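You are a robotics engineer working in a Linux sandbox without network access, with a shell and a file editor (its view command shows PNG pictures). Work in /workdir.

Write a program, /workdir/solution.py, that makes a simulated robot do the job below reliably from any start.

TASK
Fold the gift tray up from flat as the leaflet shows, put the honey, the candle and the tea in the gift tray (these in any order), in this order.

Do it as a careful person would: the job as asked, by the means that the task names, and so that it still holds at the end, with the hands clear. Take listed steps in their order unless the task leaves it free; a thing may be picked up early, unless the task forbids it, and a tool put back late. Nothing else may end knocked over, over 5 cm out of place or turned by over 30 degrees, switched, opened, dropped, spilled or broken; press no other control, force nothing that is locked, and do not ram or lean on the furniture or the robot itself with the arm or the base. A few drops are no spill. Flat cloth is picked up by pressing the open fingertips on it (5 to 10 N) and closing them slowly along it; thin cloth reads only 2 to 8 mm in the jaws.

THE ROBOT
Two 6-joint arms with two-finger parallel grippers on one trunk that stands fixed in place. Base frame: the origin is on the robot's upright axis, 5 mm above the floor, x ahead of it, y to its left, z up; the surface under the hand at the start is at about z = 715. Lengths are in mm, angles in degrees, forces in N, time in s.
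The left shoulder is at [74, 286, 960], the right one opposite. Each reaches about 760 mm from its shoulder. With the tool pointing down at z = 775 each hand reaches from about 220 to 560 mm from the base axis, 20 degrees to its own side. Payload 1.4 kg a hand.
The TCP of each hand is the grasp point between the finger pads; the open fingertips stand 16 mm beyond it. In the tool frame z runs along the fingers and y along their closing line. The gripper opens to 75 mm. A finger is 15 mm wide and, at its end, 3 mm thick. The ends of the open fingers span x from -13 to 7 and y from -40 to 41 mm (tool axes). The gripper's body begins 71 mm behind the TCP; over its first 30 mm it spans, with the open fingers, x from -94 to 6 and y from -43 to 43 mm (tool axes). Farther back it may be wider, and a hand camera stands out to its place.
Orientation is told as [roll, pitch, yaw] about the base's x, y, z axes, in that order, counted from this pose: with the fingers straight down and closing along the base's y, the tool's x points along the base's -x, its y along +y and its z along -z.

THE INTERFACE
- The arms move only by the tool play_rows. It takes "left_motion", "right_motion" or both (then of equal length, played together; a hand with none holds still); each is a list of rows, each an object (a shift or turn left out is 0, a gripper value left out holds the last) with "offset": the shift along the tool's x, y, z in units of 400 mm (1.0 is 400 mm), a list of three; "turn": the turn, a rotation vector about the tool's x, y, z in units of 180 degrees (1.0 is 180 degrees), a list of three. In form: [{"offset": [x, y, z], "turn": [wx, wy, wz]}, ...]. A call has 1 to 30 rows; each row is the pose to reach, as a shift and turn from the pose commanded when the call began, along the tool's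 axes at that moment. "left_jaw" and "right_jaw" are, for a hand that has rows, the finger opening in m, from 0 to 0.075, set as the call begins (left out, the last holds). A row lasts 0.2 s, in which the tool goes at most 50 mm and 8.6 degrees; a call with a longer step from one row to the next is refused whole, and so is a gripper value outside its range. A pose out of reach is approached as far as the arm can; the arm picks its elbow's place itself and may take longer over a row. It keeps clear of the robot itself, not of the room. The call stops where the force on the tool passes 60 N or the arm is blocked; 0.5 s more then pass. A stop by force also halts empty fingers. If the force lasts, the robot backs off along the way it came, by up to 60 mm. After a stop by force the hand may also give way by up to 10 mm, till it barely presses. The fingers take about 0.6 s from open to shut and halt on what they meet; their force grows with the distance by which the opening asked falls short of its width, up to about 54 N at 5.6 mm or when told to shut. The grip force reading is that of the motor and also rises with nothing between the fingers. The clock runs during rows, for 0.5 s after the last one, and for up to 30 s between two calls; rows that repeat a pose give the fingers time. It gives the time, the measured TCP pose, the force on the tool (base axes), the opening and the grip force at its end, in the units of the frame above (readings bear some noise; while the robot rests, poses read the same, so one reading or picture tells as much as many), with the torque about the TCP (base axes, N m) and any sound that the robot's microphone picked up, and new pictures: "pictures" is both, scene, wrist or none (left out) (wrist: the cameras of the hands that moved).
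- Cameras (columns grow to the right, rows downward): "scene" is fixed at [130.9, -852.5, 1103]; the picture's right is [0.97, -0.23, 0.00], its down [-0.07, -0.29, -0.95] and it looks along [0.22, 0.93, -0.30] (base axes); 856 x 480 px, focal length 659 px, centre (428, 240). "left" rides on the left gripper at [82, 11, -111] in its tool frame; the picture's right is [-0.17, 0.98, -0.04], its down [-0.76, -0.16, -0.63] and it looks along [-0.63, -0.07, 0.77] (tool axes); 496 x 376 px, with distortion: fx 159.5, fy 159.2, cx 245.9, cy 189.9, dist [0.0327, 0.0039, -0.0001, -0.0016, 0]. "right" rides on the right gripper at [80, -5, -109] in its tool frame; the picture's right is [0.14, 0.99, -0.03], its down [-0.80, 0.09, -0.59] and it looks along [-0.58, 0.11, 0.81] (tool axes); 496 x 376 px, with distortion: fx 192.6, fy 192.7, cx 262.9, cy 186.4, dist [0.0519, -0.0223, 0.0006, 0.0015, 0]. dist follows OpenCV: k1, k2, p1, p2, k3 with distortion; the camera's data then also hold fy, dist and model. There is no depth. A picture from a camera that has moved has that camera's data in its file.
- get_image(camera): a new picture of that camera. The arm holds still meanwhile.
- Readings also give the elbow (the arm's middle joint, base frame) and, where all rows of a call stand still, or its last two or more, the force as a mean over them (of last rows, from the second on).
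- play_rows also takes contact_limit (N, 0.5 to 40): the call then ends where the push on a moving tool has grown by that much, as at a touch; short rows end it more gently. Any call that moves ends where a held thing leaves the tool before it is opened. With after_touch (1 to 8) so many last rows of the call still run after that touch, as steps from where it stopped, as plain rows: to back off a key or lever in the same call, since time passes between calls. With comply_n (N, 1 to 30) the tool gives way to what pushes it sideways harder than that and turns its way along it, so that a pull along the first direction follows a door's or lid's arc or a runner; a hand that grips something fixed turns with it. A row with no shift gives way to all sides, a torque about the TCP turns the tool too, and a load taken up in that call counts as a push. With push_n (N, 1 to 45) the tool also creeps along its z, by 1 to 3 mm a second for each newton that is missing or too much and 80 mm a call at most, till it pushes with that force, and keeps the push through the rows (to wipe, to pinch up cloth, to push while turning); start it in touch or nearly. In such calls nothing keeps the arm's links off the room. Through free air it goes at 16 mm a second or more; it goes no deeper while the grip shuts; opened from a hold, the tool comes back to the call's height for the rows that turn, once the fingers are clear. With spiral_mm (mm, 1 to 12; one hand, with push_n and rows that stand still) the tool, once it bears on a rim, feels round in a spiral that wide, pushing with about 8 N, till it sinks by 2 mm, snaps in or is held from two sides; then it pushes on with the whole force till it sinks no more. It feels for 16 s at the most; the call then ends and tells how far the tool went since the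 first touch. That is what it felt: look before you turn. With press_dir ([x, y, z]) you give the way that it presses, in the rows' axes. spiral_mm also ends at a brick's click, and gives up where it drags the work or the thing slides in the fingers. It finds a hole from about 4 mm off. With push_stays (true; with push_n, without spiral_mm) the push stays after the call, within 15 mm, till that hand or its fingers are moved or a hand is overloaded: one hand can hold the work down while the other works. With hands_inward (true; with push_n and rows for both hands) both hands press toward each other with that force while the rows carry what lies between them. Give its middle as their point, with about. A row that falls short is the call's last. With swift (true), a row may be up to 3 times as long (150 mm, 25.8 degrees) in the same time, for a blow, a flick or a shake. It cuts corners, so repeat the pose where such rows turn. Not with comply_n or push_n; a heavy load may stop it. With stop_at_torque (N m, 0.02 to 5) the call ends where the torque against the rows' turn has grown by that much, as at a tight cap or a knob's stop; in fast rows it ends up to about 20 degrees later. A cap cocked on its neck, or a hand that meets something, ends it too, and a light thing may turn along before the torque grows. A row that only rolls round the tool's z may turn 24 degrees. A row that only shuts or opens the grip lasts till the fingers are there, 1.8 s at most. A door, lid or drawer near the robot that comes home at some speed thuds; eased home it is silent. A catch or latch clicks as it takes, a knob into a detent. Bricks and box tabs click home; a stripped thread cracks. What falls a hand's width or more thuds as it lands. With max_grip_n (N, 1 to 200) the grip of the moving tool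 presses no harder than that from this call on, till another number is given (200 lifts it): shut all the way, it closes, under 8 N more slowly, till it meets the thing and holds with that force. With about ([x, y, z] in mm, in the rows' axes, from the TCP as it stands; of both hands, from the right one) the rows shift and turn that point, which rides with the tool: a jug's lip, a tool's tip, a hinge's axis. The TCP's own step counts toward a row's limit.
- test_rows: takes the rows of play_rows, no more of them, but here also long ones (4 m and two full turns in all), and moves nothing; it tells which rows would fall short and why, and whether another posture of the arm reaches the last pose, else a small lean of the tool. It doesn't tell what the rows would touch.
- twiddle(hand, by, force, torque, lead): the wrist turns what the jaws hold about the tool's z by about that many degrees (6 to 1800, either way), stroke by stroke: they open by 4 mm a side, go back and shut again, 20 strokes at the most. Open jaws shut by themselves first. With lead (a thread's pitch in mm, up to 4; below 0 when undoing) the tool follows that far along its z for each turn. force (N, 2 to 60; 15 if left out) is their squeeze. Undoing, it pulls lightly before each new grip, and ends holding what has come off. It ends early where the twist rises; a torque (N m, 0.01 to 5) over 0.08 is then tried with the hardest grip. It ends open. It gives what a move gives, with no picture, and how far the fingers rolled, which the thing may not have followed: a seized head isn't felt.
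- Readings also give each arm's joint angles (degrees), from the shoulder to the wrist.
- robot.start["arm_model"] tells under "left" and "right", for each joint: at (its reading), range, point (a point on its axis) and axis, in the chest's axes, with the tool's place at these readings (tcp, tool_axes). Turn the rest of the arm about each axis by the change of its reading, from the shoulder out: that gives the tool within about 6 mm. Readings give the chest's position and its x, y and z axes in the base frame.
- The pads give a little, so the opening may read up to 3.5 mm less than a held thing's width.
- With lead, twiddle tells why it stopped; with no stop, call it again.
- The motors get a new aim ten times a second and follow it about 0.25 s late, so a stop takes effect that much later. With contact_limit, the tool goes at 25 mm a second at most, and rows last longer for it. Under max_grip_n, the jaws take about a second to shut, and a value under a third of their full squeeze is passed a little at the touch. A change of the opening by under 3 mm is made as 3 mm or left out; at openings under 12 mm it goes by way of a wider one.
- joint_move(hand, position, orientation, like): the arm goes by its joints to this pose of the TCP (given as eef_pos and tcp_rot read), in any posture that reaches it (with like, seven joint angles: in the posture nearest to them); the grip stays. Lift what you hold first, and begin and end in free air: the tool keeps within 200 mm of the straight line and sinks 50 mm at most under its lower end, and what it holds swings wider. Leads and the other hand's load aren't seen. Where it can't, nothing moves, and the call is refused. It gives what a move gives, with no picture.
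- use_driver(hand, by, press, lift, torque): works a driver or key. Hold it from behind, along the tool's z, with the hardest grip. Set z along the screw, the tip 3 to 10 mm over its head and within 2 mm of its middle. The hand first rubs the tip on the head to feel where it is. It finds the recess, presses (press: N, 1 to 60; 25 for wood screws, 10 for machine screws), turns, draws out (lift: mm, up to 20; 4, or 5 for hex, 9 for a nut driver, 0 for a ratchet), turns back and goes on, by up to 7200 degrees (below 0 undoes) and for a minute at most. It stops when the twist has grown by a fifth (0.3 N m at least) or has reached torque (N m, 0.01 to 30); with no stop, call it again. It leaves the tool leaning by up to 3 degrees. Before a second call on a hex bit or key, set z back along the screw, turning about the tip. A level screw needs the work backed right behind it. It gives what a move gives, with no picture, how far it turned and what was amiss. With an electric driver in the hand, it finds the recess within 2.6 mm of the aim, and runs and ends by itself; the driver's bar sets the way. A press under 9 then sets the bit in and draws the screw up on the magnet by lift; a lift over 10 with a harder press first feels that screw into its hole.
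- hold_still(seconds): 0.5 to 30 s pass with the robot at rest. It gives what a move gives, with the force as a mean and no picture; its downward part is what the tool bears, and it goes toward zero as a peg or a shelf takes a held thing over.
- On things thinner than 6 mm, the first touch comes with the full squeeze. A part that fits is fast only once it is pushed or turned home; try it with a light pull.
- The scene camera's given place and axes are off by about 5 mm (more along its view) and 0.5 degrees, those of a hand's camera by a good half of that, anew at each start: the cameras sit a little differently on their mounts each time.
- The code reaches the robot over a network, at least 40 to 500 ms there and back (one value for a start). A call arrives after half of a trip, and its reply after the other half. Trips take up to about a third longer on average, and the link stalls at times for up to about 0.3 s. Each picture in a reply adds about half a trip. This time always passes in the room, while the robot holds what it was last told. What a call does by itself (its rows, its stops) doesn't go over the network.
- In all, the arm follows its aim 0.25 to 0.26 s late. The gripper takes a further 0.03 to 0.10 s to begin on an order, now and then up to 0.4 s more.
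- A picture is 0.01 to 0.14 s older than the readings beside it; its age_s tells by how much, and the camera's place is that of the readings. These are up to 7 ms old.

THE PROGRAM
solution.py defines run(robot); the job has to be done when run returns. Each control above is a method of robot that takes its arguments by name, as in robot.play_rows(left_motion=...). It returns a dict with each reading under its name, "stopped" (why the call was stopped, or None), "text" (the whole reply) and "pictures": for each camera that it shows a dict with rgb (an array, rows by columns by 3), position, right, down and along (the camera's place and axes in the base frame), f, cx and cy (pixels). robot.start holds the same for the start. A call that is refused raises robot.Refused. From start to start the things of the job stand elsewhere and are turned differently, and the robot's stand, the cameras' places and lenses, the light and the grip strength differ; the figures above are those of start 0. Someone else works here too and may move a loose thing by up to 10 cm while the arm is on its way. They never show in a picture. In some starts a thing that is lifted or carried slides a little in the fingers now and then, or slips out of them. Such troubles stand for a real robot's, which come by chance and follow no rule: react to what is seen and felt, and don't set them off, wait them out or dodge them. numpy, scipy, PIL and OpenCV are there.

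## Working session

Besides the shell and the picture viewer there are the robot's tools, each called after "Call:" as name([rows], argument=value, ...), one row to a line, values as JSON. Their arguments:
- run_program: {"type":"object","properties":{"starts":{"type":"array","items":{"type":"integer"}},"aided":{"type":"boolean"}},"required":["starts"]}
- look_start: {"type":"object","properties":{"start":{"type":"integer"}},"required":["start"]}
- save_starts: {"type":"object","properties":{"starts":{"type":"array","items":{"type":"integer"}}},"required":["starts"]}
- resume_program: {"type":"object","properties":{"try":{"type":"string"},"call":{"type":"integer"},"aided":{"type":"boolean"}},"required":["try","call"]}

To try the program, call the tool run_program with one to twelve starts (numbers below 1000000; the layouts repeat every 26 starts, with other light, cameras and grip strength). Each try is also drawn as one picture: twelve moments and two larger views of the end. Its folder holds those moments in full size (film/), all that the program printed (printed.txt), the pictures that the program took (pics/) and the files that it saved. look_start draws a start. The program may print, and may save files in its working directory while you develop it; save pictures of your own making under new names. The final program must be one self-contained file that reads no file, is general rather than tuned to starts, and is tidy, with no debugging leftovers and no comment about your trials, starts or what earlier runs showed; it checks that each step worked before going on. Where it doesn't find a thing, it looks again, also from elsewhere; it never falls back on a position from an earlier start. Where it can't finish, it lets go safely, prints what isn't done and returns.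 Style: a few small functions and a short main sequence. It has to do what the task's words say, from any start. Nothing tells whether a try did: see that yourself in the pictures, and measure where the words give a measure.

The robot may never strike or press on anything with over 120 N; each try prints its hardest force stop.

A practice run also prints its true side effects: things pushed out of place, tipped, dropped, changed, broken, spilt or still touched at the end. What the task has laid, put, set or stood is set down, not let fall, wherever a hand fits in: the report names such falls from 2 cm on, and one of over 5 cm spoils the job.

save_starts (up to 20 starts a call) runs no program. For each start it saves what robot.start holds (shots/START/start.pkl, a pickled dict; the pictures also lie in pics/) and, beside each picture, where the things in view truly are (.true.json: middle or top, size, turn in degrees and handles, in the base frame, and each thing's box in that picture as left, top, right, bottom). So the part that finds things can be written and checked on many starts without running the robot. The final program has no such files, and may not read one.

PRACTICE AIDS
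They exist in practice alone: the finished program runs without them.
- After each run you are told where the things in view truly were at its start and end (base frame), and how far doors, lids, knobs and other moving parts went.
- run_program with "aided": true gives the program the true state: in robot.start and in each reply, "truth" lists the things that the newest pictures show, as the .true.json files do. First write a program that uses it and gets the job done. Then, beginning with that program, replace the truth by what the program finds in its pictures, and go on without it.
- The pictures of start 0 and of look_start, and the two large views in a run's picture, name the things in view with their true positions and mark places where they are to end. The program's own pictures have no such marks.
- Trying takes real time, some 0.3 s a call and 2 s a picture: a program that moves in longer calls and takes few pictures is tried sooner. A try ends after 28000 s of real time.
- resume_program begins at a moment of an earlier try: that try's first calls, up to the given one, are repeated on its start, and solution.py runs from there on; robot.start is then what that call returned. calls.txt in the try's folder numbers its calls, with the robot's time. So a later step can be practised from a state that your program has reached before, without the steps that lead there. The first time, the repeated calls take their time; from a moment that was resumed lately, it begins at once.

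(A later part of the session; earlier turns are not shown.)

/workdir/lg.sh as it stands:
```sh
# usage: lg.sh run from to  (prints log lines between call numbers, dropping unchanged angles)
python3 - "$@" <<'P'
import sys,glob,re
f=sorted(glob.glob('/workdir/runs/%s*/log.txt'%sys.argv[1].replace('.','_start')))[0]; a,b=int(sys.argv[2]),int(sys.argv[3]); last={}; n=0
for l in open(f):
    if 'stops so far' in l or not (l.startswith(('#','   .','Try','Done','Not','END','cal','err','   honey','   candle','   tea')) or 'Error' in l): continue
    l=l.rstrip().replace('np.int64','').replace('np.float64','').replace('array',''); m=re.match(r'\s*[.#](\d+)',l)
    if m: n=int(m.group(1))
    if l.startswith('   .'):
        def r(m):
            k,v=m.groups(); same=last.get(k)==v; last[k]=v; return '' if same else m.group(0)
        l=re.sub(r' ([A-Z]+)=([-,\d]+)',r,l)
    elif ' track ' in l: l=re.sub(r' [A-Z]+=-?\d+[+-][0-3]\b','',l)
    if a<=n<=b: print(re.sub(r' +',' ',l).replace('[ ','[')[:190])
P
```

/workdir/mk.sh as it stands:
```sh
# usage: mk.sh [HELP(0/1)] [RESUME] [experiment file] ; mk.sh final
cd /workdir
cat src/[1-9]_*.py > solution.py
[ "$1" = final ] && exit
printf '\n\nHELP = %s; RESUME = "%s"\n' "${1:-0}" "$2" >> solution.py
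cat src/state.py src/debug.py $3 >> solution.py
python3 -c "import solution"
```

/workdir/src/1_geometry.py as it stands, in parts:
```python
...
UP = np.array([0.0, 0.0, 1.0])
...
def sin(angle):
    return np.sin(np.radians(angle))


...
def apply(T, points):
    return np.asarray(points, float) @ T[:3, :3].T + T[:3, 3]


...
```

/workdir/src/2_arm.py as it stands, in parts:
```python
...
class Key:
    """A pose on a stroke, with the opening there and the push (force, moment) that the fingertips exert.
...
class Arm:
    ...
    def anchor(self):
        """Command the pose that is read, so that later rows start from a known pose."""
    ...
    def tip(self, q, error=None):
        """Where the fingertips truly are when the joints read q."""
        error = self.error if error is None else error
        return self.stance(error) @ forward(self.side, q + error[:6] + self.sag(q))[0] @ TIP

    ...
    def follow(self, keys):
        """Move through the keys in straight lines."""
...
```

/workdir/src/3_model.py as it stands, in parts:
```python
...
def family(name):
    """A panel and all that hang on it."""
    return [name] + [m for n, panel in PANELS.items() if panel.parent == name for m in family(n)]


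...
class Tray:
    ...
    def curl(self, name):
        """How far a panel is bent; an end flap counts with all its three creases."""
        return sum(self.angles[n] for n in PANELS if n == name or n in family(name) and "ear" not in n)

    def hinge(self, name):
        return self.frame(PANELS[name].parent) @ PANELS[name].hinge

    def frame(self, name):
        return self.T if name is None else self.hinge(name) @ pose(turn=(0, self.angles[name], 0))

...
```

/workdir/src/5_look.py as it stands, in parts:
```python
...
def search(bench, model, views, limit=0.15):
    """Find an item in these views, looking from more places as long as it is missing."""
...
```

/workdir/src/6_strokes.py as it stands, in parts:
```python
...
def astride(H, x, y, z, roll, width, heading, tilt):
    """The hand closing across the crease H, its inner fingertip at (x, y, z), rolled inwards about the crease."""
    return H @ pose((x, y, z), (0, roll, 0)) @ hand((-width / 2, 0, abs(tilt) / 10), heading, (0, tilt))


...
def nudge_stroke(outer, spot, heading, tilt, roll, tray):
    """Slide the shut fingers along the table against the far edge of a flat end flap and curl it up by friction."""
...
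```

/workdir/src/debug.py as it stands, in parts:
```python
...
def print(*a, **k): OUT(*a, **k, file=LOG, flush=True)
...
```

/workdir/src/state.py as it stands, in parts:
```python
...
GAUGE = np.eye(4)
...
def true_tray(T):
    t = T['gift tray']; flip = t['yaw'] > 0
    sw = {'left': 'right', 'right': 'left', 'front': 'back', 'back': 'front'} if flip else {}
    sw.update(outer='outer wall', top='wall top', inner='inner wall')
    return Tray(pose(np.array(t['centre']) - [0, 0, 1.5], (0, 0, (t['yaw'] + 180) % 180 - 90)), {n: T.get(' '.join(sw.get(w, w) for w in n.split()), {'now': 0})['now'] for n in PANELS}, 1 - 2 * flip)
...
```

```bash
cd /workdir && cat > n30.py <<'E'
import glob,re,sys
lo=int(sys.argv[1])
for f in sorted(glob.glob('runs/*/log.txt'),key=lambda f:int(f.split('/')[1].split('_')[0])):
    run=f.split('/')[1]
    if int(run.split('_')[0])<lo: continue
    L=[l.replace('np.int64','').replace('np.float64','') for l in open(f)]
    for i,l in enumerate(L):
        if 'PLAN' in l and 'nudge_stroke' in l:
            seg=[]
            for m in L[i+1:]:
                if 'STEP' in m or 'PLAN' in m or m.startswith('Try'): break
                if m.startswith('   .'): seg.append(m)
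            s='L' if 'left outer' in l else 'R'
            def ang(m): return [int((re.search(r' %s%s=(-?\d+)'%(s,k),m) or [0,0])[1]) for k in 'OTI']
            if len(seg)<5: continue
            def P(m):
                x=re.search(r'\(([-\d,]+)\)',m); return x[1] if x else ''
            def E(m): return re.sub(' +',' ',re.search(r'err (\[.*?\]) F (\[.*?\])',m).expand(r'\1\2')).replace('[ ','[')
            print(run.replace('_start','.'),l.split()[0],s,re.search(r"outer', (.*)\]",l)[1].replace(' ','').replace('(','').replace(')',''),P(seg[-5]),'>',P(seg[-4]),'>',P(seg[-1]),E(seg[-4]),E(seg[-3]),ang(seg[-5]),ang(seg[-3]),ang(seg[-1]))
E
python3 n30.py 108 | sed 's/, /,/g'
```

```text
122.56 #356 L 0,90,0,8 378,68,-4 > 378,68,-4 > 378,68,-4 [0 1 -2][-3 13 2] [0 -6 -9][0 1 -1] [0,0,0] [8,71,12] [0,36,0]
122.56 #428 R 0,-90,0,8 378,68,-4 > 378,68,-4 > 378,68,-4 [2 1 0][-3 -16 2] [0 13 -11][2 1 -2] [0,0,0] [0,29,-1] [0,29,-1]
122.53 #389 L 0,90,0,8 371,-8,-4 > 371,-8,-4 > 371,-8,-4 [1 0 -3][-2 15 2] [1 -5 -13][2 1 0] [0,0,0] [8,69,12] [0,34,1]
122.53 #461 R 0,-90,0,8 371,-8,-4 > 371,-8,-4 > 371,-8,-4 [-3 1 -2][0 -15 6] [3 13 -15][4 2 -1] [0,0,0] [0,0,0] [0,0,0]
122.53 #488 R 10,-90,0,8 371,-8,-4 > 371,-8,-4 > 371,-8,-4 [-1 -1 -3][-2 -15 1] [1 5 -10][3 -1 -1] [0,0,0] [10,66,13] [10,33,1]
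122.58 #371 L 0,90,0,8 419,69,2 > 419,69,2 > 419,69,2 [3 -2 0][-2 14 5] [-1 -7 -12][3 2 -1] [0,0,0] [6,72,11] [0,36,0]
122.58 #443 R 10,-90,0,8 419,69,2 > 419,69,2 > 419,69,2 [2 1 0][-3 -15 4] [0 6 -14][3 0 1] [0,0,0] [3,75,11] [0,38,1]
122.55 #334 L 0,90,0,8 376,82,0 > 376,82,0 > 376,82,0 [1 0 -1][-2 16 4] [1 -4 -10][1 2 -1] [0,0,0] [7,69,12] [0,34,0]
122.55 #418 R 10,-90,20,8 376,79,2 > 376,80,2 > 376,80,2 [-2 1 0][0 -14 2] [-4 2 -10][2 0 0] [0,0,0] [6,65,12] [0,32,0]
122.57 #382 L 0,90,0,8 364,34,3 > 364,34,3 > 364,34,3 [0 -1 -2][-1 15 2] [1 -5 -10][2 1 0] [0,0,0] [8,68,12] [0,34,0]
122.57 #453 R 0,-90,0,8 364,35,3 > 364,35,3 > 364,35,3 [1 0 1][-2 -16 5] [2 5 -13][2 0 1] [0,0,0] [6,73,11] [0,37,0]
122.52 #352 L 0,90,0,8 358,-20,0 > 358,-20,0 > 358,-20,0 [2 -1 -1][-3 17 2] [3 -5 -12][3 0 0] [0,0,0] [4,71,14] [0,36,1]
122.52 #433 R 10,-90,10,8 360,-21,-1 > 360,-21,-1 > 360,-21,-1 [-4 0 -3][-2 -15 2] [-2 3 -9][3 -1 0] [0,0,0] [10,63,12] [10,31,0]
122.60 #439 L 0,90,0,8 375,47,10 > 375,46,10 > 375,46,10 [0 -1 -2][-4 14 1] [7 -14 -10][3 -1 -1] [0,0,0] [0,0,0] [0,0,0]
122.60 #520 R 0,-90,0,8 353,85,9 > 353,85,9 > 353,85,9 [1 0 1][-4 -15 1] [0 14 -12][2 1 -1] [0,0,0] [0,0,0] [0,0,0]
122.60 #585 L 10,90,0,8 352,83,9 > 352,82,9 > 352,82,9 [0 0 -3][-3 14 1] [1 -5 -10][2 0 0] [0,0,0] [11,65,12] [0,32,0]
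122.60 #656 R 10,-90,0,8 352,82,9 > 352,82,9 > 352,82,9 [0 0 0][-3 -16 1] [3 5 -11][2 -1 0] [0,0,0] [8,69,11] [8,35,0]
122.43 #317 L 0,90,0,8 368,144,14 > 368,144,14 > 368,144,14 [-2 -2 -2][-3 15 4] [-1 -12 -6][2 0 -2] [0,0,0] [0,24,-1] [0,24,-1]
122.43 #399 R 0,-90,10,8 372,144,18 > 372,144,18 > 372,144,18 [-2 1 0][-5 -17 2] [-6 8 -18][4 0 1] [0,0,0] [2,78,11] [0,40,0]
122.59 #378 L 0,90,0,8 404,89,13 > 409,79,12 > 409,79,12 [7 -10 -3][-1 12 2] [3 -5 -10][4 0 -1] [0,0,0] [10,53,13] [0,24,0]
122.59 #467 R 10,-90,0,8 412,88,15 > 412,88,15 > 410,97,15 [1 0 1][-4 -14 6] [2 7 -15][5 -1 2] [0,0,0] [0,69,12] [0,34,0]
122.54 #336 L 0,90,0,8 364,-15,-1 > 364,-15,-1 > 364,-15,-1 [0 -1 -1][-2 16 0] [1 -14 -10][3 0 -1] [0,0,0] [0,25,-1] [0,25,-1]
122.54 #408 R -10,-90,0,8 364,-14,-1 > 364,-14,-1 > 364,-14,-1 [0 1 -3][-3 -15 2] [0 6 -12][3 -1 0] [0,0,0] [6,72,12] [6,36,0]
124.65 #374 L 0,90,0,8 386,-61,-1 > 386,-61,-1 > 386,-61,-1 [1 0 -1][-1 16 3] [1 -4 -15][4 0 0] [0,0,0] [5,72,11] [0,36,0]
124.65 #467 R 10,-90,10,8 386,-61,-1 > 386,-61,-1 > 386,-61,-1 [-4 1 -3][-1 -15 3] [-11 14 -12][3 2 -1] [0,0,0] [0,1,-1] [0,1,-1]
124.65 #489 R 0,-90,10,8 386,-61,-1 > 386,-61,-1 > 386,-61,-1 [-6 1 -3][-3 -15 3] [-12 14 -11][2 1 -1] [0,1,-1] [0,1,-1] [0,1,-1]
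124.65 #500 R 10,-90,0,8 386,-61,-1 > 386,-61,-1 > 386,-61,-1 [-2 0 -3][-4 -15 3] [0 5 -13][5 -1 -1] [0,1,-1] [9,69,11] [9,34,0]
124.67 #349 L 0,90,0,8 371,24,1 > 371,24,1 > 371,24,1 [-1 0 -1][-1 14 5] [0 -3 -12][3 1 0] [0,0,0] [6,69,12] [0,35,0]
124.67 #421 R 0,-90,0,8 373,24,2 > 373,24,2 > 373,24,2 [3 0 -4][-3 -15 0] [3 9 -14][3 1 0] [0,0,0] [6,75,12] [6,38,0]
132.76 #403 L 0,90,0,8 382,-44,-4 > 382,-44,-4 > 382,-44,-4 [-2 0 -1][-5 15 1] [0 -5 -15][3 1 1] [0,0,0] [4,74,11] [0,37,0]
132.76 #473 R 0,-90,10,8 382,-44,-4 > 382,-44,-4 > 382,-44,-4 [-3 1 -3][-1 -15 3] [-10 12 -11][3 1 0] [0,0,0] [0,5,-1] [0,5,-1]
132.76 #501 R 10,-90,10,8 382,-44,-4 > 382,-44,-5 > 382,-44,-5 [-2 -1 -1][-2 -15 2] [-3 4 -9][3 -1 0] [0,5,-1] [10,65,12] [0,32,0]
132.79 #319 L 0,90,0,8 345,-7,5 > 346,-7,5 > 346,-7,5 [-1 -1 -3][-2 14 0] [4 -12 -9][2 -2 -1] [0,0,0] [0,4,-1] [0,4,-1]
132.79 #384 R 0,-90,0,8 343,-6,4 > 342,-1,4 > 342,-1,4 [-1 4 -3][-2 -13 2] [0 4 -12][2 -1 0] [0,0,0] [8,62,13] [0,30,0]
132.79 #452 L 10,90,0,8 343,-1,4 > 343,-1,4 > 343,-1,4 [-1 -1 -2][-1 14 1] [0 -4 -11][2 1 -1] [0,4,-1] [10,63,12] [10,31,0]
141.89 #452 L -10,90,0,8 353,-32,-14 > 351,-38,-14 > 351,-38,-14 [-2 -7 -2][-3 13 1] [-1 -6 -11][3 2 1] [0,0,0] [4,64,13] [0,32,0]
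141.89 #587 R 0,-90,0,8 388,-1,-2 > 385,11,-2 > 384,13,-1 [-1 11 -1][-3 -11 1] [-4 0 -13][1 -2 1] [0,0,0] [8,46,14] [8,19,0]
141.85 #381 L 0,90,0,8 400,67,7 > 400,67,7 > 400,67,7 [0 -1 -3][-2 15 2] [0 -7 -11][1 1 0] [0,0,0] [7,71,12] [0,36,0]
141.85 #470 R 0,-90,0,8 400,70,8 > 400,70,8 > 400,70,8 [1 0 1][-4 -15 2] [2 8 -15][3 0 0] [0,0,0] [4,78,10] [0,40,0]
141.81 #388 L 0,90,0,8 383,87,2 > 383,87,2 > 383,87,2 [0 -2 -2][-3 13 4] [0 -3 -10][1 2 0] [0,0,0] [8,64,12] [0,32,0]
141.81 #459 R 0,-90,10,8 383,87,2 > 383,87,2 > 383,88,2 [-1 1 -1][-2 -14 2] [-9 11 -14][3 2 -1] [0,0,0] [0,1,-1] [0,1,-1]
141.81 #486 R 10,-90,10,8 382,90,2 > 382,90,2 > 383,90,2 [-2 0 0][4 1 0] [5 0 2][0 0 -2] [0,1,-1] [0,1,-1] [0,1,-1]
```

```bash
cd /workdir && sed -n '470,480p' runs/140_start89/calls.txt | cut -c1-300; wc -l runs/140_start89/calls.txt; cat runs/140_start89/printed.txt | cut -c1-150; ls runs/140_start89/pics | tr '\n' ' ' | sed 's/[0-9_a-z]*.json//g; s/.png//g' | cut -c1-2500; sh lg.sh 141.89 460 475 | cut -c1-90;  sh lg.sh 141.89 587 610 | cut -c1-110
```

```text
470 1084.6 s play_rows
471 1086.0 s play_rows
472 1087.4 s play_rows
473 1089.2 s play_rows
474 1090.5 s play_rows
475 1091.9 s play_rows
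476 1093.5 s play_rows
477 1095.8 s play_rows
478 1096.3 s get_image
479 1099.5 s play_rows
480 1099.9 s get_image
1158 runs/140_start89/calls.txt
Trying again to close both ends: the tray has moved
Not done: could not close both ends; the steps after it are left undone.
 000_left  000_right  000_scene  013_left  014_scene  018_left  020_left  023_left  026_left  028_left  031_left  035_left  039_right  042_right  044_right  047_right  049_right  053_right  056_right  057_scene  060_right  082_right  085_right  1009_left  1015_left  102_right  1032_left  1034_left  1043_right  104_right  1052_right  1058_left  1073_left  1076_right  1087_left  1097_left  1103_left  1121_left  1123_left  1134_right  1145_right  1150_left  1166_left  1169_right  1181_left  1190_left  1196_left  1211_left  1213_left  1222_right  123_right  126_left  141_left  145_right  165_right  168_right  184_right  187_right  204_right  208_left  220_right  236_right  238_right  254_right  257_right  273_right  275_right  291_right  297_right  309_left  325_left  331_left  343_right  359_right  365_right  376_left  383_left  386_left  393_left  399_left  410_right  417_right  423_left  433_right  440_right  446_left  463_left  465_left  483_left  486_right  497_left  508_left  514_left  531_left  533_left  551_left  553_left  563_right  574_right  579_left  594_left  596_left  614_left  617_right  628_left  638_left  645_left  662_left  664_left  681_left  684_left  693_right  702_right  708_right  726_right  729_left  745_left  748_right  759_left  769_left  774_right  791_right  794_left  811_left  813_left  824_right  834_right  840_right  857_right  860_left  877_left  880_right  891_left  901_left  906_right  923_right  926_left  941_left  943_left  954_right  964_right  969_left  986_left  989_right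  999_left 
 .460 r [-1 -63 0] err [-1 -1 -1] F [0 0 1] w 0.0 g 45.6 (353,-32,-14)
 .461 r [-1 -62 0] err [-1 0 -1] F [0 2 8] w 0.0 g 45.0 (353,-32,-14)
 .462 r [-2 -61 0] err [-2 1 -1] F [0 1 35] w 0.0 g 45.5 (353,-32,-14)
 .463 r [-1 -58 1] err [-1 4 0] F [0 -4 34] w 0.0 g 45.3 (353,-32,-14)
 .464 l [-9 224 91] err [1 0 -1] F [-4 1 0] w 0.0 g 44.9 (353,-32,-14)
#465 track (353,-32,-14) d[-6.9 0.6 0.2] -0.2 tilt0
 .466 l [-12 225 89] err [-2 0 -3] F [4 0 0] w 0.0 g 45.3 (353,-32,-14)
 .467 l [-12 226 7] err [-2 1 0] F [0 0 2] w 0.0 g 45.0 (353,-32,-14) BW=87
 .468 l [-12 226 6] err [-2 1 -2] F [3 -1 -1] w 0.0 g 44.8 (353,-32,-14)
 .469 l [-12 226 6] err [-2 1 -2] F [-1 0 -1] w 0.0 g 45.2 (353,-32,-14)
 .470 l [-8 225 9] err [3 0 1] F [0 0 -2] w 0.0 g 45.0 (353,-32,-14)
 .471 l [-13 224 -5] err [-3 -1 -5] F [0 -1 4] w 0.0 g 44.8 (353,-32,-14)
 .472 l [-12 211 -3] err [-2 -7 -2] F [-3 13 1] w 0.0 g 45.4 (351,-38,-14) LI=1
 .473 l [-11 161 63] err [-1 -6 -11] F [3 2 1] w 0.0 g 45.1 (351,-38,-14) LO=4 LT=64 LI=13
 .474 l [-8 171 100] err [2 2 1] F [-1 0 -1] w 0.0 g 45.3 (351,-38,-14) LT=32
 .475 l [-8 248 112] err [2 0 1] F [0 -1 -2] w 0.0 g 45.7 (351,-38,-14)
#587 track (388,-1,-2) d[-2.8 3.2 -0.6] -0.1 tilt0 LO=50+5 LT=34-35 LI=70+29
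#587 t1308 STEP right outer
#587 t1308 PLAN 1.0 l hold_stroke [] + 1.0 r nudge_stroke ['right outer', 0, -90, 0, 8]
 .588 l [0 63 91] err [0 1 -2] F [1 -3 0] w 0.0 g 45.5 (388,-1,-2)
#589 track (388,-1,-2) d[1.7 2.4 0.7] 0.2 tilt0 LO=50+4 LT=34-35 LI=70+29
 .590 l [-1 62 92] err [-1 0 -1] F [-3 3 0] w 0.0 g 45.5 (388,-1,-2)
 .591 l [-2 62 8] err [-2 0 -2] F [0 0 1] w 0.0 g 45.4 (388,-1,-2)
 .592 l [3 61 11] err [3 -1 1] F [0 -1 -1] w 0.0 g 45.1 (388,-1,-2)
 .593 l [-4 63 8] err [-4 1 -2] F [1 -1 -1] w 0.0 g 45.3 (388,-1,-2)
 .594 l [-1 64 10] err [-1 2 0] F [-1 0 -1] w 0.0 g 44.9 (388,-1,-2)
 .595 l [-1 64 -1] err [-1 2 -2] F [0 0 2] w 0.0 g 44.9 (388,-1,-2)
 .596 l [-1 62 0] err [-1 0 -1] F [0 -1 6] w 0.0 g 45.1 (388,-1,-2)
 .597 l [-2 58 -3] err [-2 -4 -4] F [3 -3 34] w 0.0 g 45.5 (388,-1,-2)
 .598 l [-2 57 -3] err [-2 -5 -4] F [1 2 32] w 0.0 g 45.2 (388,-1,-2) BW=87
 .599 r [0 -225 91] err [0 0 -1] F [-3 -1 1] w 0.0 g 44.7 (388,-1,-2)
#600 track (388,-1,-2) d[-0.9 0.8 -0.1] 0.4 tilt0 LO=50+4 LT=34-35 LI=70+29
 .601 r [-1 -226 90] err [-1 -1 -2] F [2 1 -1] w 0.0 g 44.7 (388,-1,-2)
 .602 r [-3 -227 7] err [-3 -2 -1] F [0 1 1] w 0.0 g 45.3 (388,-1,-2)
 .603 r [-1 -225 7] err [-1 0 -1] F [-2 -1 2] w 0.0 g 45.5 (388,-1,-2)
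 .604 r [-2 -225 -1] err [-2 0 -1] F [1 -1 8] w 0.0 g 45.4 (388,-1,-2)
 .605 r [-1 -207 -1] err [-1 11 -1] F [-3 -11 1] w 0.0 g 45.0 (385,11,-2) LBE=86
 .606 r [-4 -166 61] err [-4 0 -13] F [1 -2 1] w 0.0 g 45.3 (384,13,-1) RO=8 RT=46 RI=14
 .607 r [1 -168 99] err [1 1 0] F [0 0 -2] w 0.0 g 45.1 (384,13,-1) RT=19
 .608 r [-1 -248 112] err [-1 0 0] F [-1 1 -2] w 0.0 g 45.0 (384,13,-1)
#609 track (384,13,-1) d[-0.3 -1.8 0.9] -0.1 tilt0 LO=50+5 LT=34-34 LI=70+29 RO=8-8 RT=19-20 RI=0+23
#609 t1350 STEP right outer
#609 t1350 PLAN 0.3 l hold_stroke [] + 1.0 r end_stroke ['right outer', -90, 0, 42]
 .610 r [-81 -360 203] err [-2 1 0] F [2 1 1] w 0.0 g 45.6 (384,13,-1)
```

```bash
cd /workdir && python3 - <<'E'
import cv2,numpy as np
n=['497_left','508_left','563_right','574_right','628_left','638_left','693_right','702_right']
im=[cv2.imread('runs/140_start89/pics/%s.png'%k) for k in n]
for i,k in zip(im,n): cv2.putText(i,k,(5,20),0,0.6,(0,0,255),2)
cv2.imwrite('m89.png',np.vstack([np.hstack(im[:4]),np.hstack(im[4:])]))
E
```

```text
(no output)
```

View /workdir/m89.png

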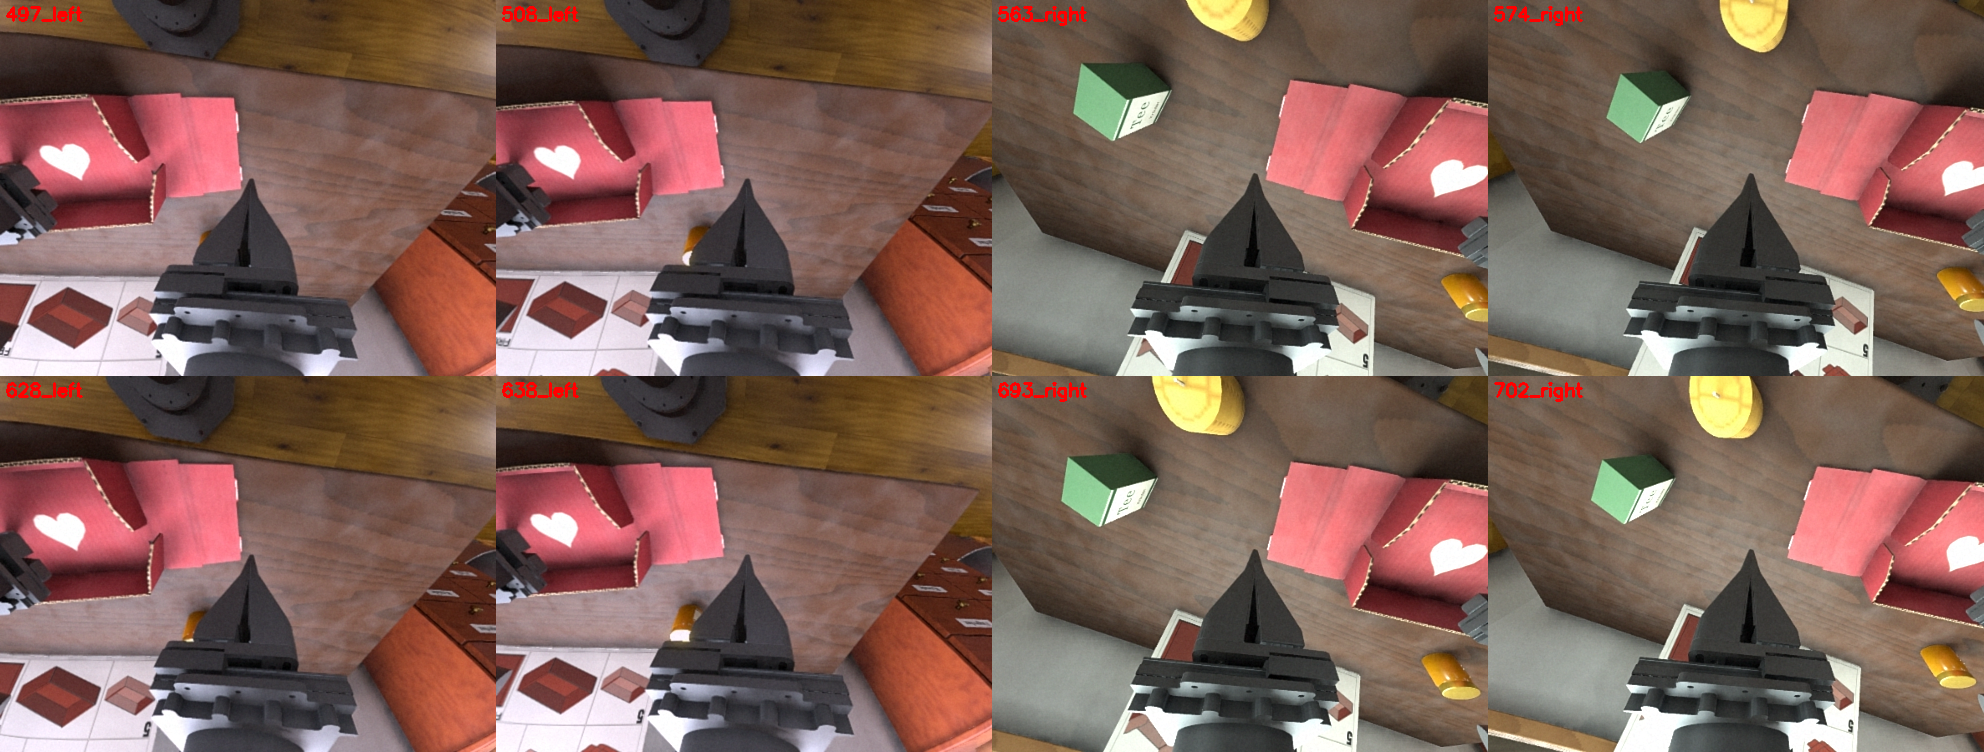

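```bash
cd /workdir && python3 - <<'E'
import glob,os
p=sorted([os.path.basename(f)[:-4] for f in glob.glob('runs/140_start89/pics/*.png') if not '000_' in f],key=lambda s:int(s.split('_')[0]))
c=[l.split() for l in open('runs/140_start89/calls.txt') if 'get_image' in l]
print(len(p),len(c)); print([(a,b[0]) for a,b in zip(p,c) if 440<int(a.split('_')[0])<640])
E
cat src/state.py dev/exp_loop.py; cat src/5_bench.py
```

```text
142 142
[('446_left', '395'), ('463_left', '412'), ('465_left', '414'), ('483_left', '431'), ('486_right', '434'), ('497_left', '445'), ('508_left', '455'), ('514_left', '461'), ('531_left', '478'), ('533_left', '480'), ('551_left', '497'), ('553_left', '499'), ('563_right', '509'), ('574_right', '519'), ('579_left', '524'), ('594_left', '539'), ('596_left', '541'), ('614_left', '558'), ('617_right', '561'), ('628_left', '572'), ('638_left', '582')]

import pickle, traceback, time, copy
np.set_printoptions(precision=1, suppress=True, linewidth=220)
GAUGE = np.eye(4)
def freeze(b):
    b.gauge = GAUGE
    return copy.deepcopy(dict(arms=[{k: v for k, v in vars(a).items() if k not in ('robot', 'reply', 'pair')} for a in b.arms], tray=vars(b.tray), things={n: vars(t) for n, t in b.things.items()}, astray={n: vars(t) for n, t in b.astray.items()},
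                rest={k: v for k, v in vars(b).items() if k not in ('robot', 'arms', 'tray', 'things', 'astray', 'unseen', 'failed')}))
def build(c, d):
    o = c.__new__(c); vars(o).update(copy.deepcopy(d)); return o
def thaw(robot, d):
    b = build(Bench, d['rest']); b.robot = robot; b.unseen = None; b.failed = []; vars(b).setdefault('vague', set()); b.arms = [build(Arm, a) for a in d['arms']]; b.tray = build(Tray, d['tray']); b.things = {n: build(Solid, t) for n, t in d['things'].items()}
    b.astray = {n: build(Solid, t) for n, t in d.get('astray', {}).items()}; vars(b).setdefault('tabs', {'left outer': 2 * (b.tray.angles['left outer'] > 80), 'right outer': 2 * (b.tray.angles['right outer'] > 80)})
    b.tray = b.tray.bent({n: 90 for n in PANELS if b.tabs.get(n.split()[0] + ' outer', 0) > 1})
    for a in b.arms: a.robot = robot; a.pair = b.arms
    GAUGE[:] = getattr(b, 'gauge', np.eye(4))
    return b
def true_tray(T):
    t = T['gift tray']; flip = t['yaw'] > 0
    sw = {'left': 'right', 'right': 'left', 'front': 'back', 'back': 'front'} if flip else {}
    sw.update(outer='outer wall', top='wall top', inner='inner wall')
    return Tray(pose(np.array(t['centre']) - [0, 0, 1.5], (0, 0, (t['yaw'] + 180) % 180 - 90)), {n: T.get(' '.join(sw.get(w, w) for w in n.split()), {'now': 0})['now'] for n in PANELS}, 1 - 2 * flip)
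def true_item(T, n):
    t = T[n]; h = np.array(t['size']) / 2; F = pose(t['centre'], (0, 0, t['yaw']))
    return Solid(F, h) if n == 'tea' else Solid(F, (0, 0, h[2]), h[0])
def short(n): return ''.join(w[0] for w in n.split()).upper()
def P(T): return '(%d,%d,%d)' % (T[0, 3], T[1, 3], round(bearing(T[:3, 0])))
def tray_report(tray, T):
    t = true_tray(T); D = inv(GAUGE @ t.T) @ tray.T
    return '%s d%s %.1f tilt%d ' % (P(t.T), D[:3, 3], bearing(D[:3, 0]), T['gift tray']['tilt']) + ' '.join('%s=%d%+d' % (short(n), a, round(tray.angles[n] - a)) for n, a in t.angles.items() if abs(a) > 1 or abs(tray.angles[n]) > 1)
def item_report(s, T, n):
    if n not in T: return '%s %s %s r%d' % (n, P(s.T), s.half * 2, s.radius)
    t = true_item(T, n)
    return '%s %s d%s size%s r%.1f yaw%d tilt%d' % (n, P(t.T), (s.T - GAUGE @ t.T)[:3, 3], 2 * (s.half - t.half), s.radius - t.radius, (bearing(s.T[:3, 0]) - bearing(t.T[:3, 0]) + 90) % 180 - 90 if n == 'tea' else 0, T[n]['tilt'])
def experiment(b):
    turns = cycle(list(b.tabs))
    print(b.tabs)
    try: repeat(b, partial(close_end, b, turns), lambda: not open_ends(b), 4, "close both ends")
    except GivenUp as e: print('Not done', e)
# ---------------------------------------------------------------- the workplace

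CUBE = np.array(list(product((1, -1), repeat=3)))
TIGHT = 0.25  # a clearance under this is worth some trouble to avoid


def rest_pose(arm):
    return hand((290, 345 * arm.side, 930), 0)


def towards_foot(arm, T, lean):
    """A lean of the wrist towards the arm's own foot, which lengthens the reach."""
    way = (arm.foot - T)[:2, 3]
    return lean * way / norm(way)


class Bench:
    """The robot and what it knows of the things on the table."""

    def __init__(self, robot):
        self.robot, self.arms = robot, []
        self.arms += [Arm(robot, name, self.arms) for name in ENDS]
        self.tray, self.things = Tray(pose((380, 0, 720))), {}
        self.tabs = {end + " outer": 0 for end in ENDS}  # how many have clicked into their slots
        self.astray = {}  # items that are no longer where they were last seen
        self.vague = set(GRIPS)  # items that have been seen from afar only
        self.unseen = None  # the arm and panel of a stroke whose outcome has not been looked at
        self.failed = []  # (arm, stroke) that have not worked
        self.brink = None  # an upright plane behind which there surely is table

    def other(self, arm):
        return self.arms[arm is self.arms[0]]

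    def clearance(self, arm, keys, tray, skip, rival):
        """How safely the arm passes these keys: 0 is barely, 1 is with ease. skip names what it may touch."""
        first = -1 if keys[-1].push.any() else 0  # a holding hand is in place before the other one comes
        aims = [(arm.strained(key), key.width) for key in keys[first:] if key.push.any()]
        score = min([arm.margin(key.T) for key in keys] + [arm.margin(T) + 5 for T, _ in aims]) / 8
        if score < 0:
            return score - 5
        passed = [arm.balls(key.T, key.width, key.load) for key in keys]
        A, B = np.vstack(passed[first:] + [arm.balls(*aim) for aim in aims]), np.vstack(passed)
        scores = [1, score, (TRUNK.gap(A) - 12) / 20, ((B[:, 2] - B[:, 3])[B[:, 3] > 4].min() - tray.T[2, 3]) / 8,
                  ((cdist(A[:, :3], rival[:, :3]) - A[:, 3:] - rival[:, 3]).min() - 10) / 20]
        scores += [(thing.gap(B) - 2) / (30 if name in self.vague else 15)
                   for name, thing in self.things.items() if name not in skip]
        if any(key.load for key in keys):  # a load, whose balls have no radius, tips if it so much as grazes a rim
            scores += [panel.gap(B[B[:, 3] == 0]) / 14 for panel in tray.solids(skip)]
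        return min(scores + [(panel.gap(B) + 3) / 8 for panel in tray.solids(skip)])

    def choose(self, options, tray, skip=(), rival=None):
        """The best of (cost, arm, stroke) as (clearance, arm, stroke); a stroke gives the keys for a tray.

        The other arm is taken to be at rest unless rival gives its balls.
        """
        best, choice = -np.inf, None
        resting = {self.other(arm): arm.balls(rest_pose(arm), 0) for arm in self.arms}
        for cost, arm, stroke in sorted(options, key=lambda option: option[0]):
            if 1 - cost <= best:
                break
            clearance = self.clearance(arm, stroke(tray), tray, skip, resting[arm] if rival is None else rival)
            failures = sum(a is arm and s.func is stroke.func and str(s.args) == str(stroke.args)
                           for a, s in self.failed)
            merit = clearance - cost - 0.3 * (clearance < TIGHT) - (clearance < 0) - 0.3 * min(failures, 3)
            if merit > best:
                best, choice = merit, (clearance, arm, stroke)
        return choice

    def travel(self, arm, key, skip=()):
        """Go to the key by the joints, by a higher way if the straight one is tight."""
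        def track(*stops):
            path = []
            for a, b in zip(stops, stops[1:]):
                n = 1 + int(np.abs((b - a) / (3.5, 3.5, 4, 4, 4, 6)).max())
                path += list(np.linspace(a, b, n + 1)[1:])
            return path[:-1] + [end + share * (([start] + path)[-2] - end) for share in (0.4, 0.1, 0, 0)]

        def higher(q, angle):
            return np.clip(q + (0, -angle, 0, angle, 0, 0), arm.limits[:, 0] + 5, arm.limits[:, 1] - 5)

        def ease(path):
            keys = [Key(arm.tip(q), key.width, load=key.load) for q in path]
            return self.clearance(arm, keys, self.tray, skip, rival)

        start, end, other = arm.goal, arm.joints(key.T), self.other(arm)
        rival, home = other.balls(other.target(), other.width), arm.joints(rest_pose(arm))
        routes = [track(start, end)] + [track(start, higher(start, a), *via, higher(end, a), end)
                                        for via in ([], [home]) for a in (8, 16, 26)]
        enough = min(0.8, ease([start, end]) - 0.1)
        route = next((r for r in routes if ease(r) >= enough), None) or max(routes, key=ease)
        arm.trim = np.zeros(6)
        arm.play([(q, np.zeros(6)) for q in route], key)

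    def release(self, arm):
        """Take the hand off the tray if it is holding it down."""
        if arm.push.any():
            self.send_home(self.other(arm))
            arm.follow([Key(arm.target()), Key(raised(arm.target(), 90), speed=100)])

    def send_home(self, arm):
        if steps(arm.target(), rest_pose(arm), 20, 10) > 1:
            self.travel(arm, Key(rest_pose(arm), arm.width * (arm.width > 1)))

    def park(self, arm):
        self.release(arm)
        self.send_home(arm)

    def recover(self):
        """After a stop: let go, rise clear and take up a known pose again, the working hand before the holding one."""
        for arm in sorted(self.arms, key=lambda arm: arm not in (self.unseen or ())) * 2:
            if arm.adrift or self.unseen and not arm.push.any() and arm.here()[2, 3] < self.tray.T[2, 3] + 70:
                arm.let_go(self.tray.T[2, 3] + 110)

    def view(self, camera, near=None, load=None):
        """What a camera sees now, with the hands and their load masked."""
        picture = self.robot.get_image(camera=camera)["pictures"][camera]
        T, covers = camera_pose(picture), [TRUNK.corners()]
        for arm in self.arms:
            B = arm.balls(arm.here(), arm.width, load if arm.name == camera else None)
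            P = B[:, None, :3] + (1.1 * B[:, None, 3:] + 1.5) * (CUBE @ arm.here()[:3, :3].T)
            parts = np.split(P, (13, 26, 38, 41, 43, 45, 51))
            if arm.name == camera:
                T = arm.eye(arm.q, arm.error)
                del parts[4]
            covers += [np.vstack(part) for part in parts if len(part)]
        return View(picture, T, covers, self.tops(near))

    def tops(self, near=None):
        """Where the table is to be expected: round the tray, or round the item near, and behind the brink."""
        P = Solid(self.tray.T, (140, 290, 0)).corners()
        if near:
            P = Solid(pose((*near.T[:2, 3], self.tray.T[2, 3])), (0, 0, 0), 130).corners()
        if self.brink is not None:
            depth = P @ self.brink[:3] + self.brink[3]
            P += np.outer(np.maximum(-depth, max(0, 140 - depth.mean())), self.brink[:3])
        return [P]

    def tray_evidence(self, view):
        bodies = [thing.corners() for thing in self.things.values()]
        return Evidence(view, view.red, bodies, bodies, ramp(blur(view.yellow + view.green, 3), 0.5, 0.7))

    def hover(self, arm, point, height, heading=0, lean=(0, 0)):
        """Bring the arm's camera over a point, as nearly as it can at this height, heading and lean."""
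        def stroke(turn, tilt, extra, _):
            T = hand(point, heading + turn, lean + towards_foot(arm, pose(point), tilt))
            return [Key(raised(pose((*towards_foot(arm, T, 2.5 * tilt), 0)) @ T, height + extra))]

        other = self.other(arm)
        options = [(abs(turn) / 150 + tilt / 80 + extra / 250, arm, partial(stroke, turn, tilt, extra))
                   for turn, tilt, extra in product((0, 25, -25, 50, -50), (0, 10, 20, 30, 45), (0, 40, 90))]
        self.release(arm)
        clearance, _, best = self.choose(options, self.tray, (), other.balls(other.target(), other.width))
        if clearance < 0:
            raise Setback("there is no room for the %s hand to look" % arm.name)
        self.travel(arm, best(self.tray)[0])
```

```bash
cd /workdir && cat > dev/exp_n1.py <<'E'
def experiment(b):
    L, R = b.arms
    def truth():
        t = true_tray(b.robot.truth); t.T = GAUGE @ t.T; b.tray = t
    truth(); W = inv(b.tray.T)
    print('   .0 holder', (W @ R.tip(R.q))[:3, 3], W[:3, :3] @ R.reply['right_force'], R.reply['right_tcp_rot'], R.q, 'worker', (W @ L.tip(L.q))[:3, 3], L.reply['left_tcp_rot'])
    L.anchor()
    keys = nudge_stroke('left outer', 0, 90, 0, 8, b.tray)
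    for k in keys[5:8]: k.rest = 1
    L.follow(keys)
E
sh mk.sh 0 141_start89/s452 dev/exp_n1.py
```

```text
(no output)
```

Call:
resume_program(try="140_start89", call=445, aided=true)

```text
start 89: the program ran to its end; ended at 1057 s after 14 calls; force stops 0; side effects: gift is still touched; picture: runs/144_start89/film.png
truly, at the start (base frame, mm): gift tray middle [396.0, -99.0, 726.0], turned 83.0 degrees; honey middle [519.0, 111.0, 752.0], turned -177.0 degrees; gift tray inside top [392.0, -99.0, 727.0], turned 83.0 degrees; candle middle [243.0, -296.0, 762.0], turned -177.0 degrees; tea middle [332.0, -399.0, 760.0], turned 147.0 degrees; gift tray left back ear middle [289.0, -217.0, 726.0], turned to 0.0 degrees (shut 90.0, open 0.0); gift tray right back ear middle [320.0, 40.0, 726.0], turned to 0.0 degrees (shut 90.0, open 0.0); gift tray left wall top middle [377.0, -258.0, 726.0], turned to 0.0 degrees (shut 90.0, open 0.0); gift tray left outer wall middle [380.0, -228.0, 726.0], turned to 0.0 degrees (shut 90.0, open 0.0); gift tray left inner wall middle [373.0, -287.0, 726.0], turned to 0.0 degrees (shut 90.0, open 0.0); gift tray right outer wall middle [411.0, 30.0, 726.0], turned to 0.0 degrees (shut 90.0, open 0.0); gift tray right wall top middle [415.0, 59.0, 726.0], turned to 0.0 degrees (shut 90.0, open 0.0); gift tray back wall middle [303.0, -88.0, 726.0], turned to 0.0 degrees (shut 90.0, open 0.0); gift tray right inner wall middle [418.0, 89.0, 726.0], turned to 0.0 degrees (shut 90.0, open 0.0); gift tray left front ear middle [471.0, -239.0, 726.0], turned to 0.0 degrees (shut 90.0, open 0.0); gift tray front wall middle [488.0, -110.0, 726.0], turned to 0.0 degrees (shut 90.0, open 0.0)
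truly, at the end (base frame, mm): gift tray middle [353.0, -32.0, 726.0], turned 90.0 degrees; honey middle [519.0, 127.0, 752.0], turned 157.0 degrees; gift tray inside top [349.0, -32.0, 727.0], turned 90.0 degrees; candle middle [243.0, -296.0, 762.0], turned -177.0 degrees; tea middle [332.0, -399.0, 760.0], turned 147.0 degrees; gift tray left back ear middle [313.0, -134.0, 754.0], turned to 85.8 degrees (shut 90.0, open 0.0); gift tray left front ear middle [392.0, -135.0, 753.0], turned to 84.1 degrees (shut 90.0, open 0.0); gift tray left outer wall middle [353.0, -162.0, 726.0], turned to 0.1 degrees (shut 90.0, open 0.0); gift tray back wall middle [284.0, -32.0, 752.0], turned to 83.4 degrees (shut 90.0, open 0.0); gift tray front wall middle [421.0, -32.0, 752.0], turned to 86.8 degrees (shut 90.0, open 0.0); gift tray left wall top middle [353.0, -192.0, 726.0], turned to -0.1 degrees (shut 90.0, open 0.0); gift tray left inner wall middle [353.0, -222.0, 726.0], turned to -0.0 degrees (shut 90.0, open 0.0); gift tray right inner wall middle [353.0, 157.0, 726.0], turned to -0.2 degrees (shut 90.0, open 0.0); gift tray right wall top middle [353.0, 128.0, 726.0], turned to -0.3 degrees (shut 90.0, open 0.0); gift tray right back ear middle [313.0, 71.0, 754.0], turned to 84.1 degrees (shut 90.0, open 0.0); gift tray right outer wall middle [353.0, 98.0, 726.0], turned to 0.6 degrees (shut 90.0, open 0.0)
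truly, parts that move: gift tray left back ear turns from 90 (shut) to 0 (open) degrees: 0 at the start, -11 to 154.3 on the way, 85.8 at the end; gift tray right back ear turns from 90 (shut) to 0 (open) degrees: 0 at the start, -11 to 151.1 on the way, 84.1 at the end; gift tray left wall top turns from 90 (shut) to 0 (open) degrees: 0 at the start, -0.1 to 0 on the way, -0.1 at the end; gift tray left outer wall turns from 90 (shut) to 0 (open) degrees: 0 at the start, -0.2 to 0.3 on the way, 0.1 at the end; gift tray left inner wall turns from 90 (shut) to 0 (open) degrees: 0 at the start, 0 to 0 on the way, -0 at the end; gift tray right outer wall turns from 90 (shut) to 0 (open) degrees: 0 at the start, 0 to 0.6 on the way, 0.6 at the end; gift tray right wall top turns from 90 (shut) to 0 (open) degrees: 0 at the start, -0.3 to 9.5 on the way, -0.3 at the end; gift tray back wall turns from 90 (shut) to 0 (open) degrees: 0 at the start, 0 to 139.9 on the way, 83.4 at the end
END calls 466 time 1056.7 cpu 0
```

```bash
cd /workdir; sh lg.sh 144.89 0 9999
```

```text
 .0 holder [-5.1 -60.9 -4.3] [-0.6 -3.3 32.6] [0.2, 0.3, 93.3] [42.3 43.9 102.8 33.6 90.1 -51. ] worker [-4. 224. 92.9] [5.7, -5.4, -0.4]
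 .454 l [0 226 91] err [0 1 -1] F [-4 2 0] w 0.0 g 45.4 (353,-30,0) FW=83 BW=86 LFE=84 LBE=72 RFE=85 RBE=84
 .455 l [-2 226 7] err [-1 1 -1] F [0 0 0] w 0.0 g 45.2 (353,-30,0)
 .456 l [-1 226 8] err [-1 1 0] F [1 0 0] w 0.0 g 45.5 (353,-30,0)
 .457 l [0 223 8] err [0 -2 0] F [0 1 -1] w 0.0 g 45.7 (353,-30,0)
 .458 l [1 225 9] err [1 0 1] F [0 1 -1] w 0.0 g 45.6 (353,-30,0)
 .459 l [-4 226 -4] err [-4 1 -4] F [0 -1 6] w 0.0 g 44.9 (353,-30,0)
 .460 l [0 212 -2] err [0 -6 -2] F [-3 14 2] w 0.0 g 45.1 (353,-32,0)
 .461 l [0 208 15] err [0 -8 0] F [-1 10 0] w 0.0 g 45.1 (353,-32,0) LT=9 LI=9
 .462 l [13 161 32] err [13 -52 3] F [1 -1 -1] w 0.0 g 45.4 (353,-32,0)
 .463 l [10 164 38] err [10 -43 -3] F [0 1 -2] w 0.0 g 45.5 (353,-32,0)
 .464 l [-3 155 62] err [-3 -11 -12] F [3 -1 -1] w 0.0 g 45.7 (353,-32,0)
 .465 l [0 169 98] err [0 0 0] F [0 -1 -2] w 0.0 g 45.4 (353,-32,0)
 .466 l [-1 249 111] err [-1 1 -1] F [0 0 -1] w 0.0 g 46.0 (353,-32,0)
END calls 466 time 1056.7 cpu 0
```

```bash
cd /workdir && sed -n '/^def hand/,/^def /p' src/1_geometry.py; cat > dev/exp_n2.py <<'E'
def experiment(b):
    L, R = b.arms
    def truth():
        t = true_tray(b.robot.truth); t.T = GAUGE @ t.T; b.tray = t; return t
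    truth(); L.anchor(); arm, outer = L, 'left outer'
    def test(yaw, roll, roll2, force, tilt=0):
        tray = truth(); H = tray.hinge(outer); x0 = apply(inv(H) @ tray.frame(family(outer)[-1]), (-52.2, 0, 0))[0] - 4 * abs(sin(yaw))
        def at(dx, z, r): return astride(H, x0 + dx, 0, z, r, 5, arm.side * (90 + yaw), tilt)
        def F(x, z): return H[:3, :3] @ (x, 0, z)
        arm.follow([Key(at(-9, 30, roll), rest=0), Key(at(-9, 6, roll)), Key(at(-9, -2, roll), push=-3 * UP, speed=25), Key(at(0, -2, roll), push=F(force, -3), rest=2)]
                   + [Key(at(0, 0, roll2), push=F(force, 0), rest=0, speed=80)] * (roll2 != roll))
        out = []
        for i in range(7):
            arm.follow([Key(at(1, 10, roll2), push=F(force, 0.5), speed=25)])
            c = true_tray(b.robot.truth).curl(outer); out.append('%d' % c)
            if c < 3 + tray.curl(outer): break
        print('TEST yaw %d roll %d>%d F %d tilt %d:' % (yaw, roll, roll2, force, tilt), *out, P(truth().T))
        arm.follow([Key(at(0, 14, roll2), rest=0), Key(at(-20, 30, roll2))])
    for a in [(0, 8, 8, 12), (0, 8, -8, 12), (0, 15, -8, 12), (0, 0, 0, 12), (0, 8, 8, 6), (0, 8, -8, 6)]: test(*a)
    for yaw in (-20, -45, -70, 20, 45):
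        for a in [(8, 8, 12), (8, -8, 12), (15, -8, 12), (8, -8, 6)]: test(yaw, *a)
E
sh mk.sh 0 141_start89/s452 dev/exp_n2.py
```

```text
def hand(tip, heading, lean=(0, 0)):
    """Fingers down at tip, their sloping side towards heading, the wrist leaning by (x, y) degrees."""
    T = pose(tip, (-lean[1], lean[0], 0)) @ pose(turn=(0, 0, heading))
    T[:3, :3] = T[:3, :3] @ FINGERS_DOWN
    return T
```

Call:
resume_program(try="140_start89", call=445, aided=true)

```text
start 89: the program ran to its end; ended at 1221 s after 114 calls; force stops 0; side effects: gift is still touched; gift right inner is still touched; picture: runs/145_start89/film.png
truly, at the start (base frame, mm): gift tray middle [396.0, -99.0, 726.0], turned 83.0 degrees; honey middle [519.0, 111.0, 752.0], turned -177.0 degrees; gift tray inside top [392.0, -99.0, 727.0], turned 83.0 degrees; candle middle [243.0, -296.0, 762.0], turned -177.0 degrees; tea middle [332.0, -399.0, 760.0], turned 147.0 degrees; gift tray left back ear middle [289.0, -217.0, 726.0], turned to 0.0 degrees (shut 90.0, open 0.0); gift tray right back ear middle [320.0, 40.0, 726.0], turned to 0.0 degrees (shut 90.0, open 0.0); gift tray left wall top middle [377.0, -258.0, 726.0], turned to 0.0 degrees (shut 90.0, open 0.0); gift tray left outer wall middle [380.0, -228.0, 726.0], turned to 0.0 degrees (shut 90.0, open 0.0); gift tray left inner wall middle [373.0, -287.0, 726.0], turned to 0.0 degrees (shut 90.0, open 0.0); gift tray right outer wall middle [411.0, 30.0, 726.0], turned to 0.0 degrees (shut 90.0, open 0.0); gift tray right wall top middle [415.0, 59.0, 726.0], turned to 0.0 degrees (shut 90.0, open 0.0); gift tray back wall middle [303.0, -88.0, 726.0], turned to 0.0 degrees (shut 90.0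, open 0.0); gift tray right inner wall middle [418.0, 89.0, 726.0], turned to 0.0 degrees (shut 90.0, open 0.0); gift tray left front ear middle [471.0, -239.0, 726.0], turned to 0.0 degrees (shut 90.0, open 0.0); gift tray front wall middle [488.0, -110.0, 726.0], turned to 0.0 degrees (shut 90.0, open 0.0)
truly, at the end (base frame, mm): gift tray middle [354.0, -37.0, 726.0], turned 89.0 degrees; honey middle [519.0, 127.0, 752.0], turned 157.0 degrees; gift tray inside top [350.0, -37.0, 727.0], turned 89.0 degrees; candle middle [243.0, -296.0, 762.0], turned -177.0 degrees; tea middle [332.0, -399.0, 760.0], turned 147.0 degrees; gift tray right inner wall middle [357.0, 152.0, 726.0], turned to 0.0 degrees (shut 90.0, open 0.0); gift tray left back ear middle [312.0, -138.0, 754.0], turned to 85.7 degrees (shut 90.0, open 0.0); gift tray right wall top middle [356.0, 123.0, 726.0], turned to -0.0 degrees (shut 90.0, open 0.0); gift tray left front ear middle [390.0, -141.0, 753.0], turned to 84.0 degrees (shut 90.0, open 0.0); gift tray left outer wall middle [351.0, -167.0, 726.0], turned to 0.1 degrees (shut 90.0, open 0.0); gift tray back wall middle [284.0, -36.0, 752.0], turned to 83.4 degrees (shut 90.0, open 0.0); gift tray right outer wall middle [356.0, 93.0, 726.0], turned to 0.0 degrees (shut 90.0, open 0.0); gift tray front wall middle [422.0, -38.0, 752.0], turned to 86.7 degrees (shut 90.0, open 0.0); gift tray left wall top middle [351.0, -197.0, 726.0], turned to -0.1 degrees (shut 90.0, open 0.0); gift tray right front ear middle [395.0, 71.0, 752.0], turned to 72.8 degrees (shut 90.0, open 0.0); gift tray right back ear middle [315.0, 67.0, 754.0], turned to 84.0 degrees (shut 90.0, open 0.0)
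truly, parts that move: gift tray left back ear turns from 90 (shut) to 0 (open) degrees: 0 at the start, 0 to 85.8 on the way, 85.7 at the end; gift tray right back ear turns from 90 (shut) to 0 (open) degrees: 0 at the start, 0 to 84.1 on the way, 84 at the end; gift tray left wall top turns from 90 (shut) to 0 (open) degrees: 0 at the start, -0.1 to 0 on the way, -0.1 at the end; gift tray left outer wall turns from 90 (shut) to 0 (open) degrees: 0 at the start, 0 to 0.1 on the way, 0.1 at the end; gift tray left inner wall turns from 90 (shut) to 0 (open) degrees: 0 at the start, 0 to 0 on the way, -0 at the end; gift tray right outer wall turns from 90 (shut) to 0 (open) degrees: 0 at the start, 0 to 5 on the way, 0 at the end; gift tray right wall top turns from 90 (shut) to 0 (open) degrees: 0 at the start, 0 to 10.2 on the way, -0 at the end; gift tray back wall turns from 90 (shut) to 0 (open) degrees: 0 at the start, 0 to 83.5 on the way, 83.4 at the end
END calls 566 time 1220.4 cpu 0
```

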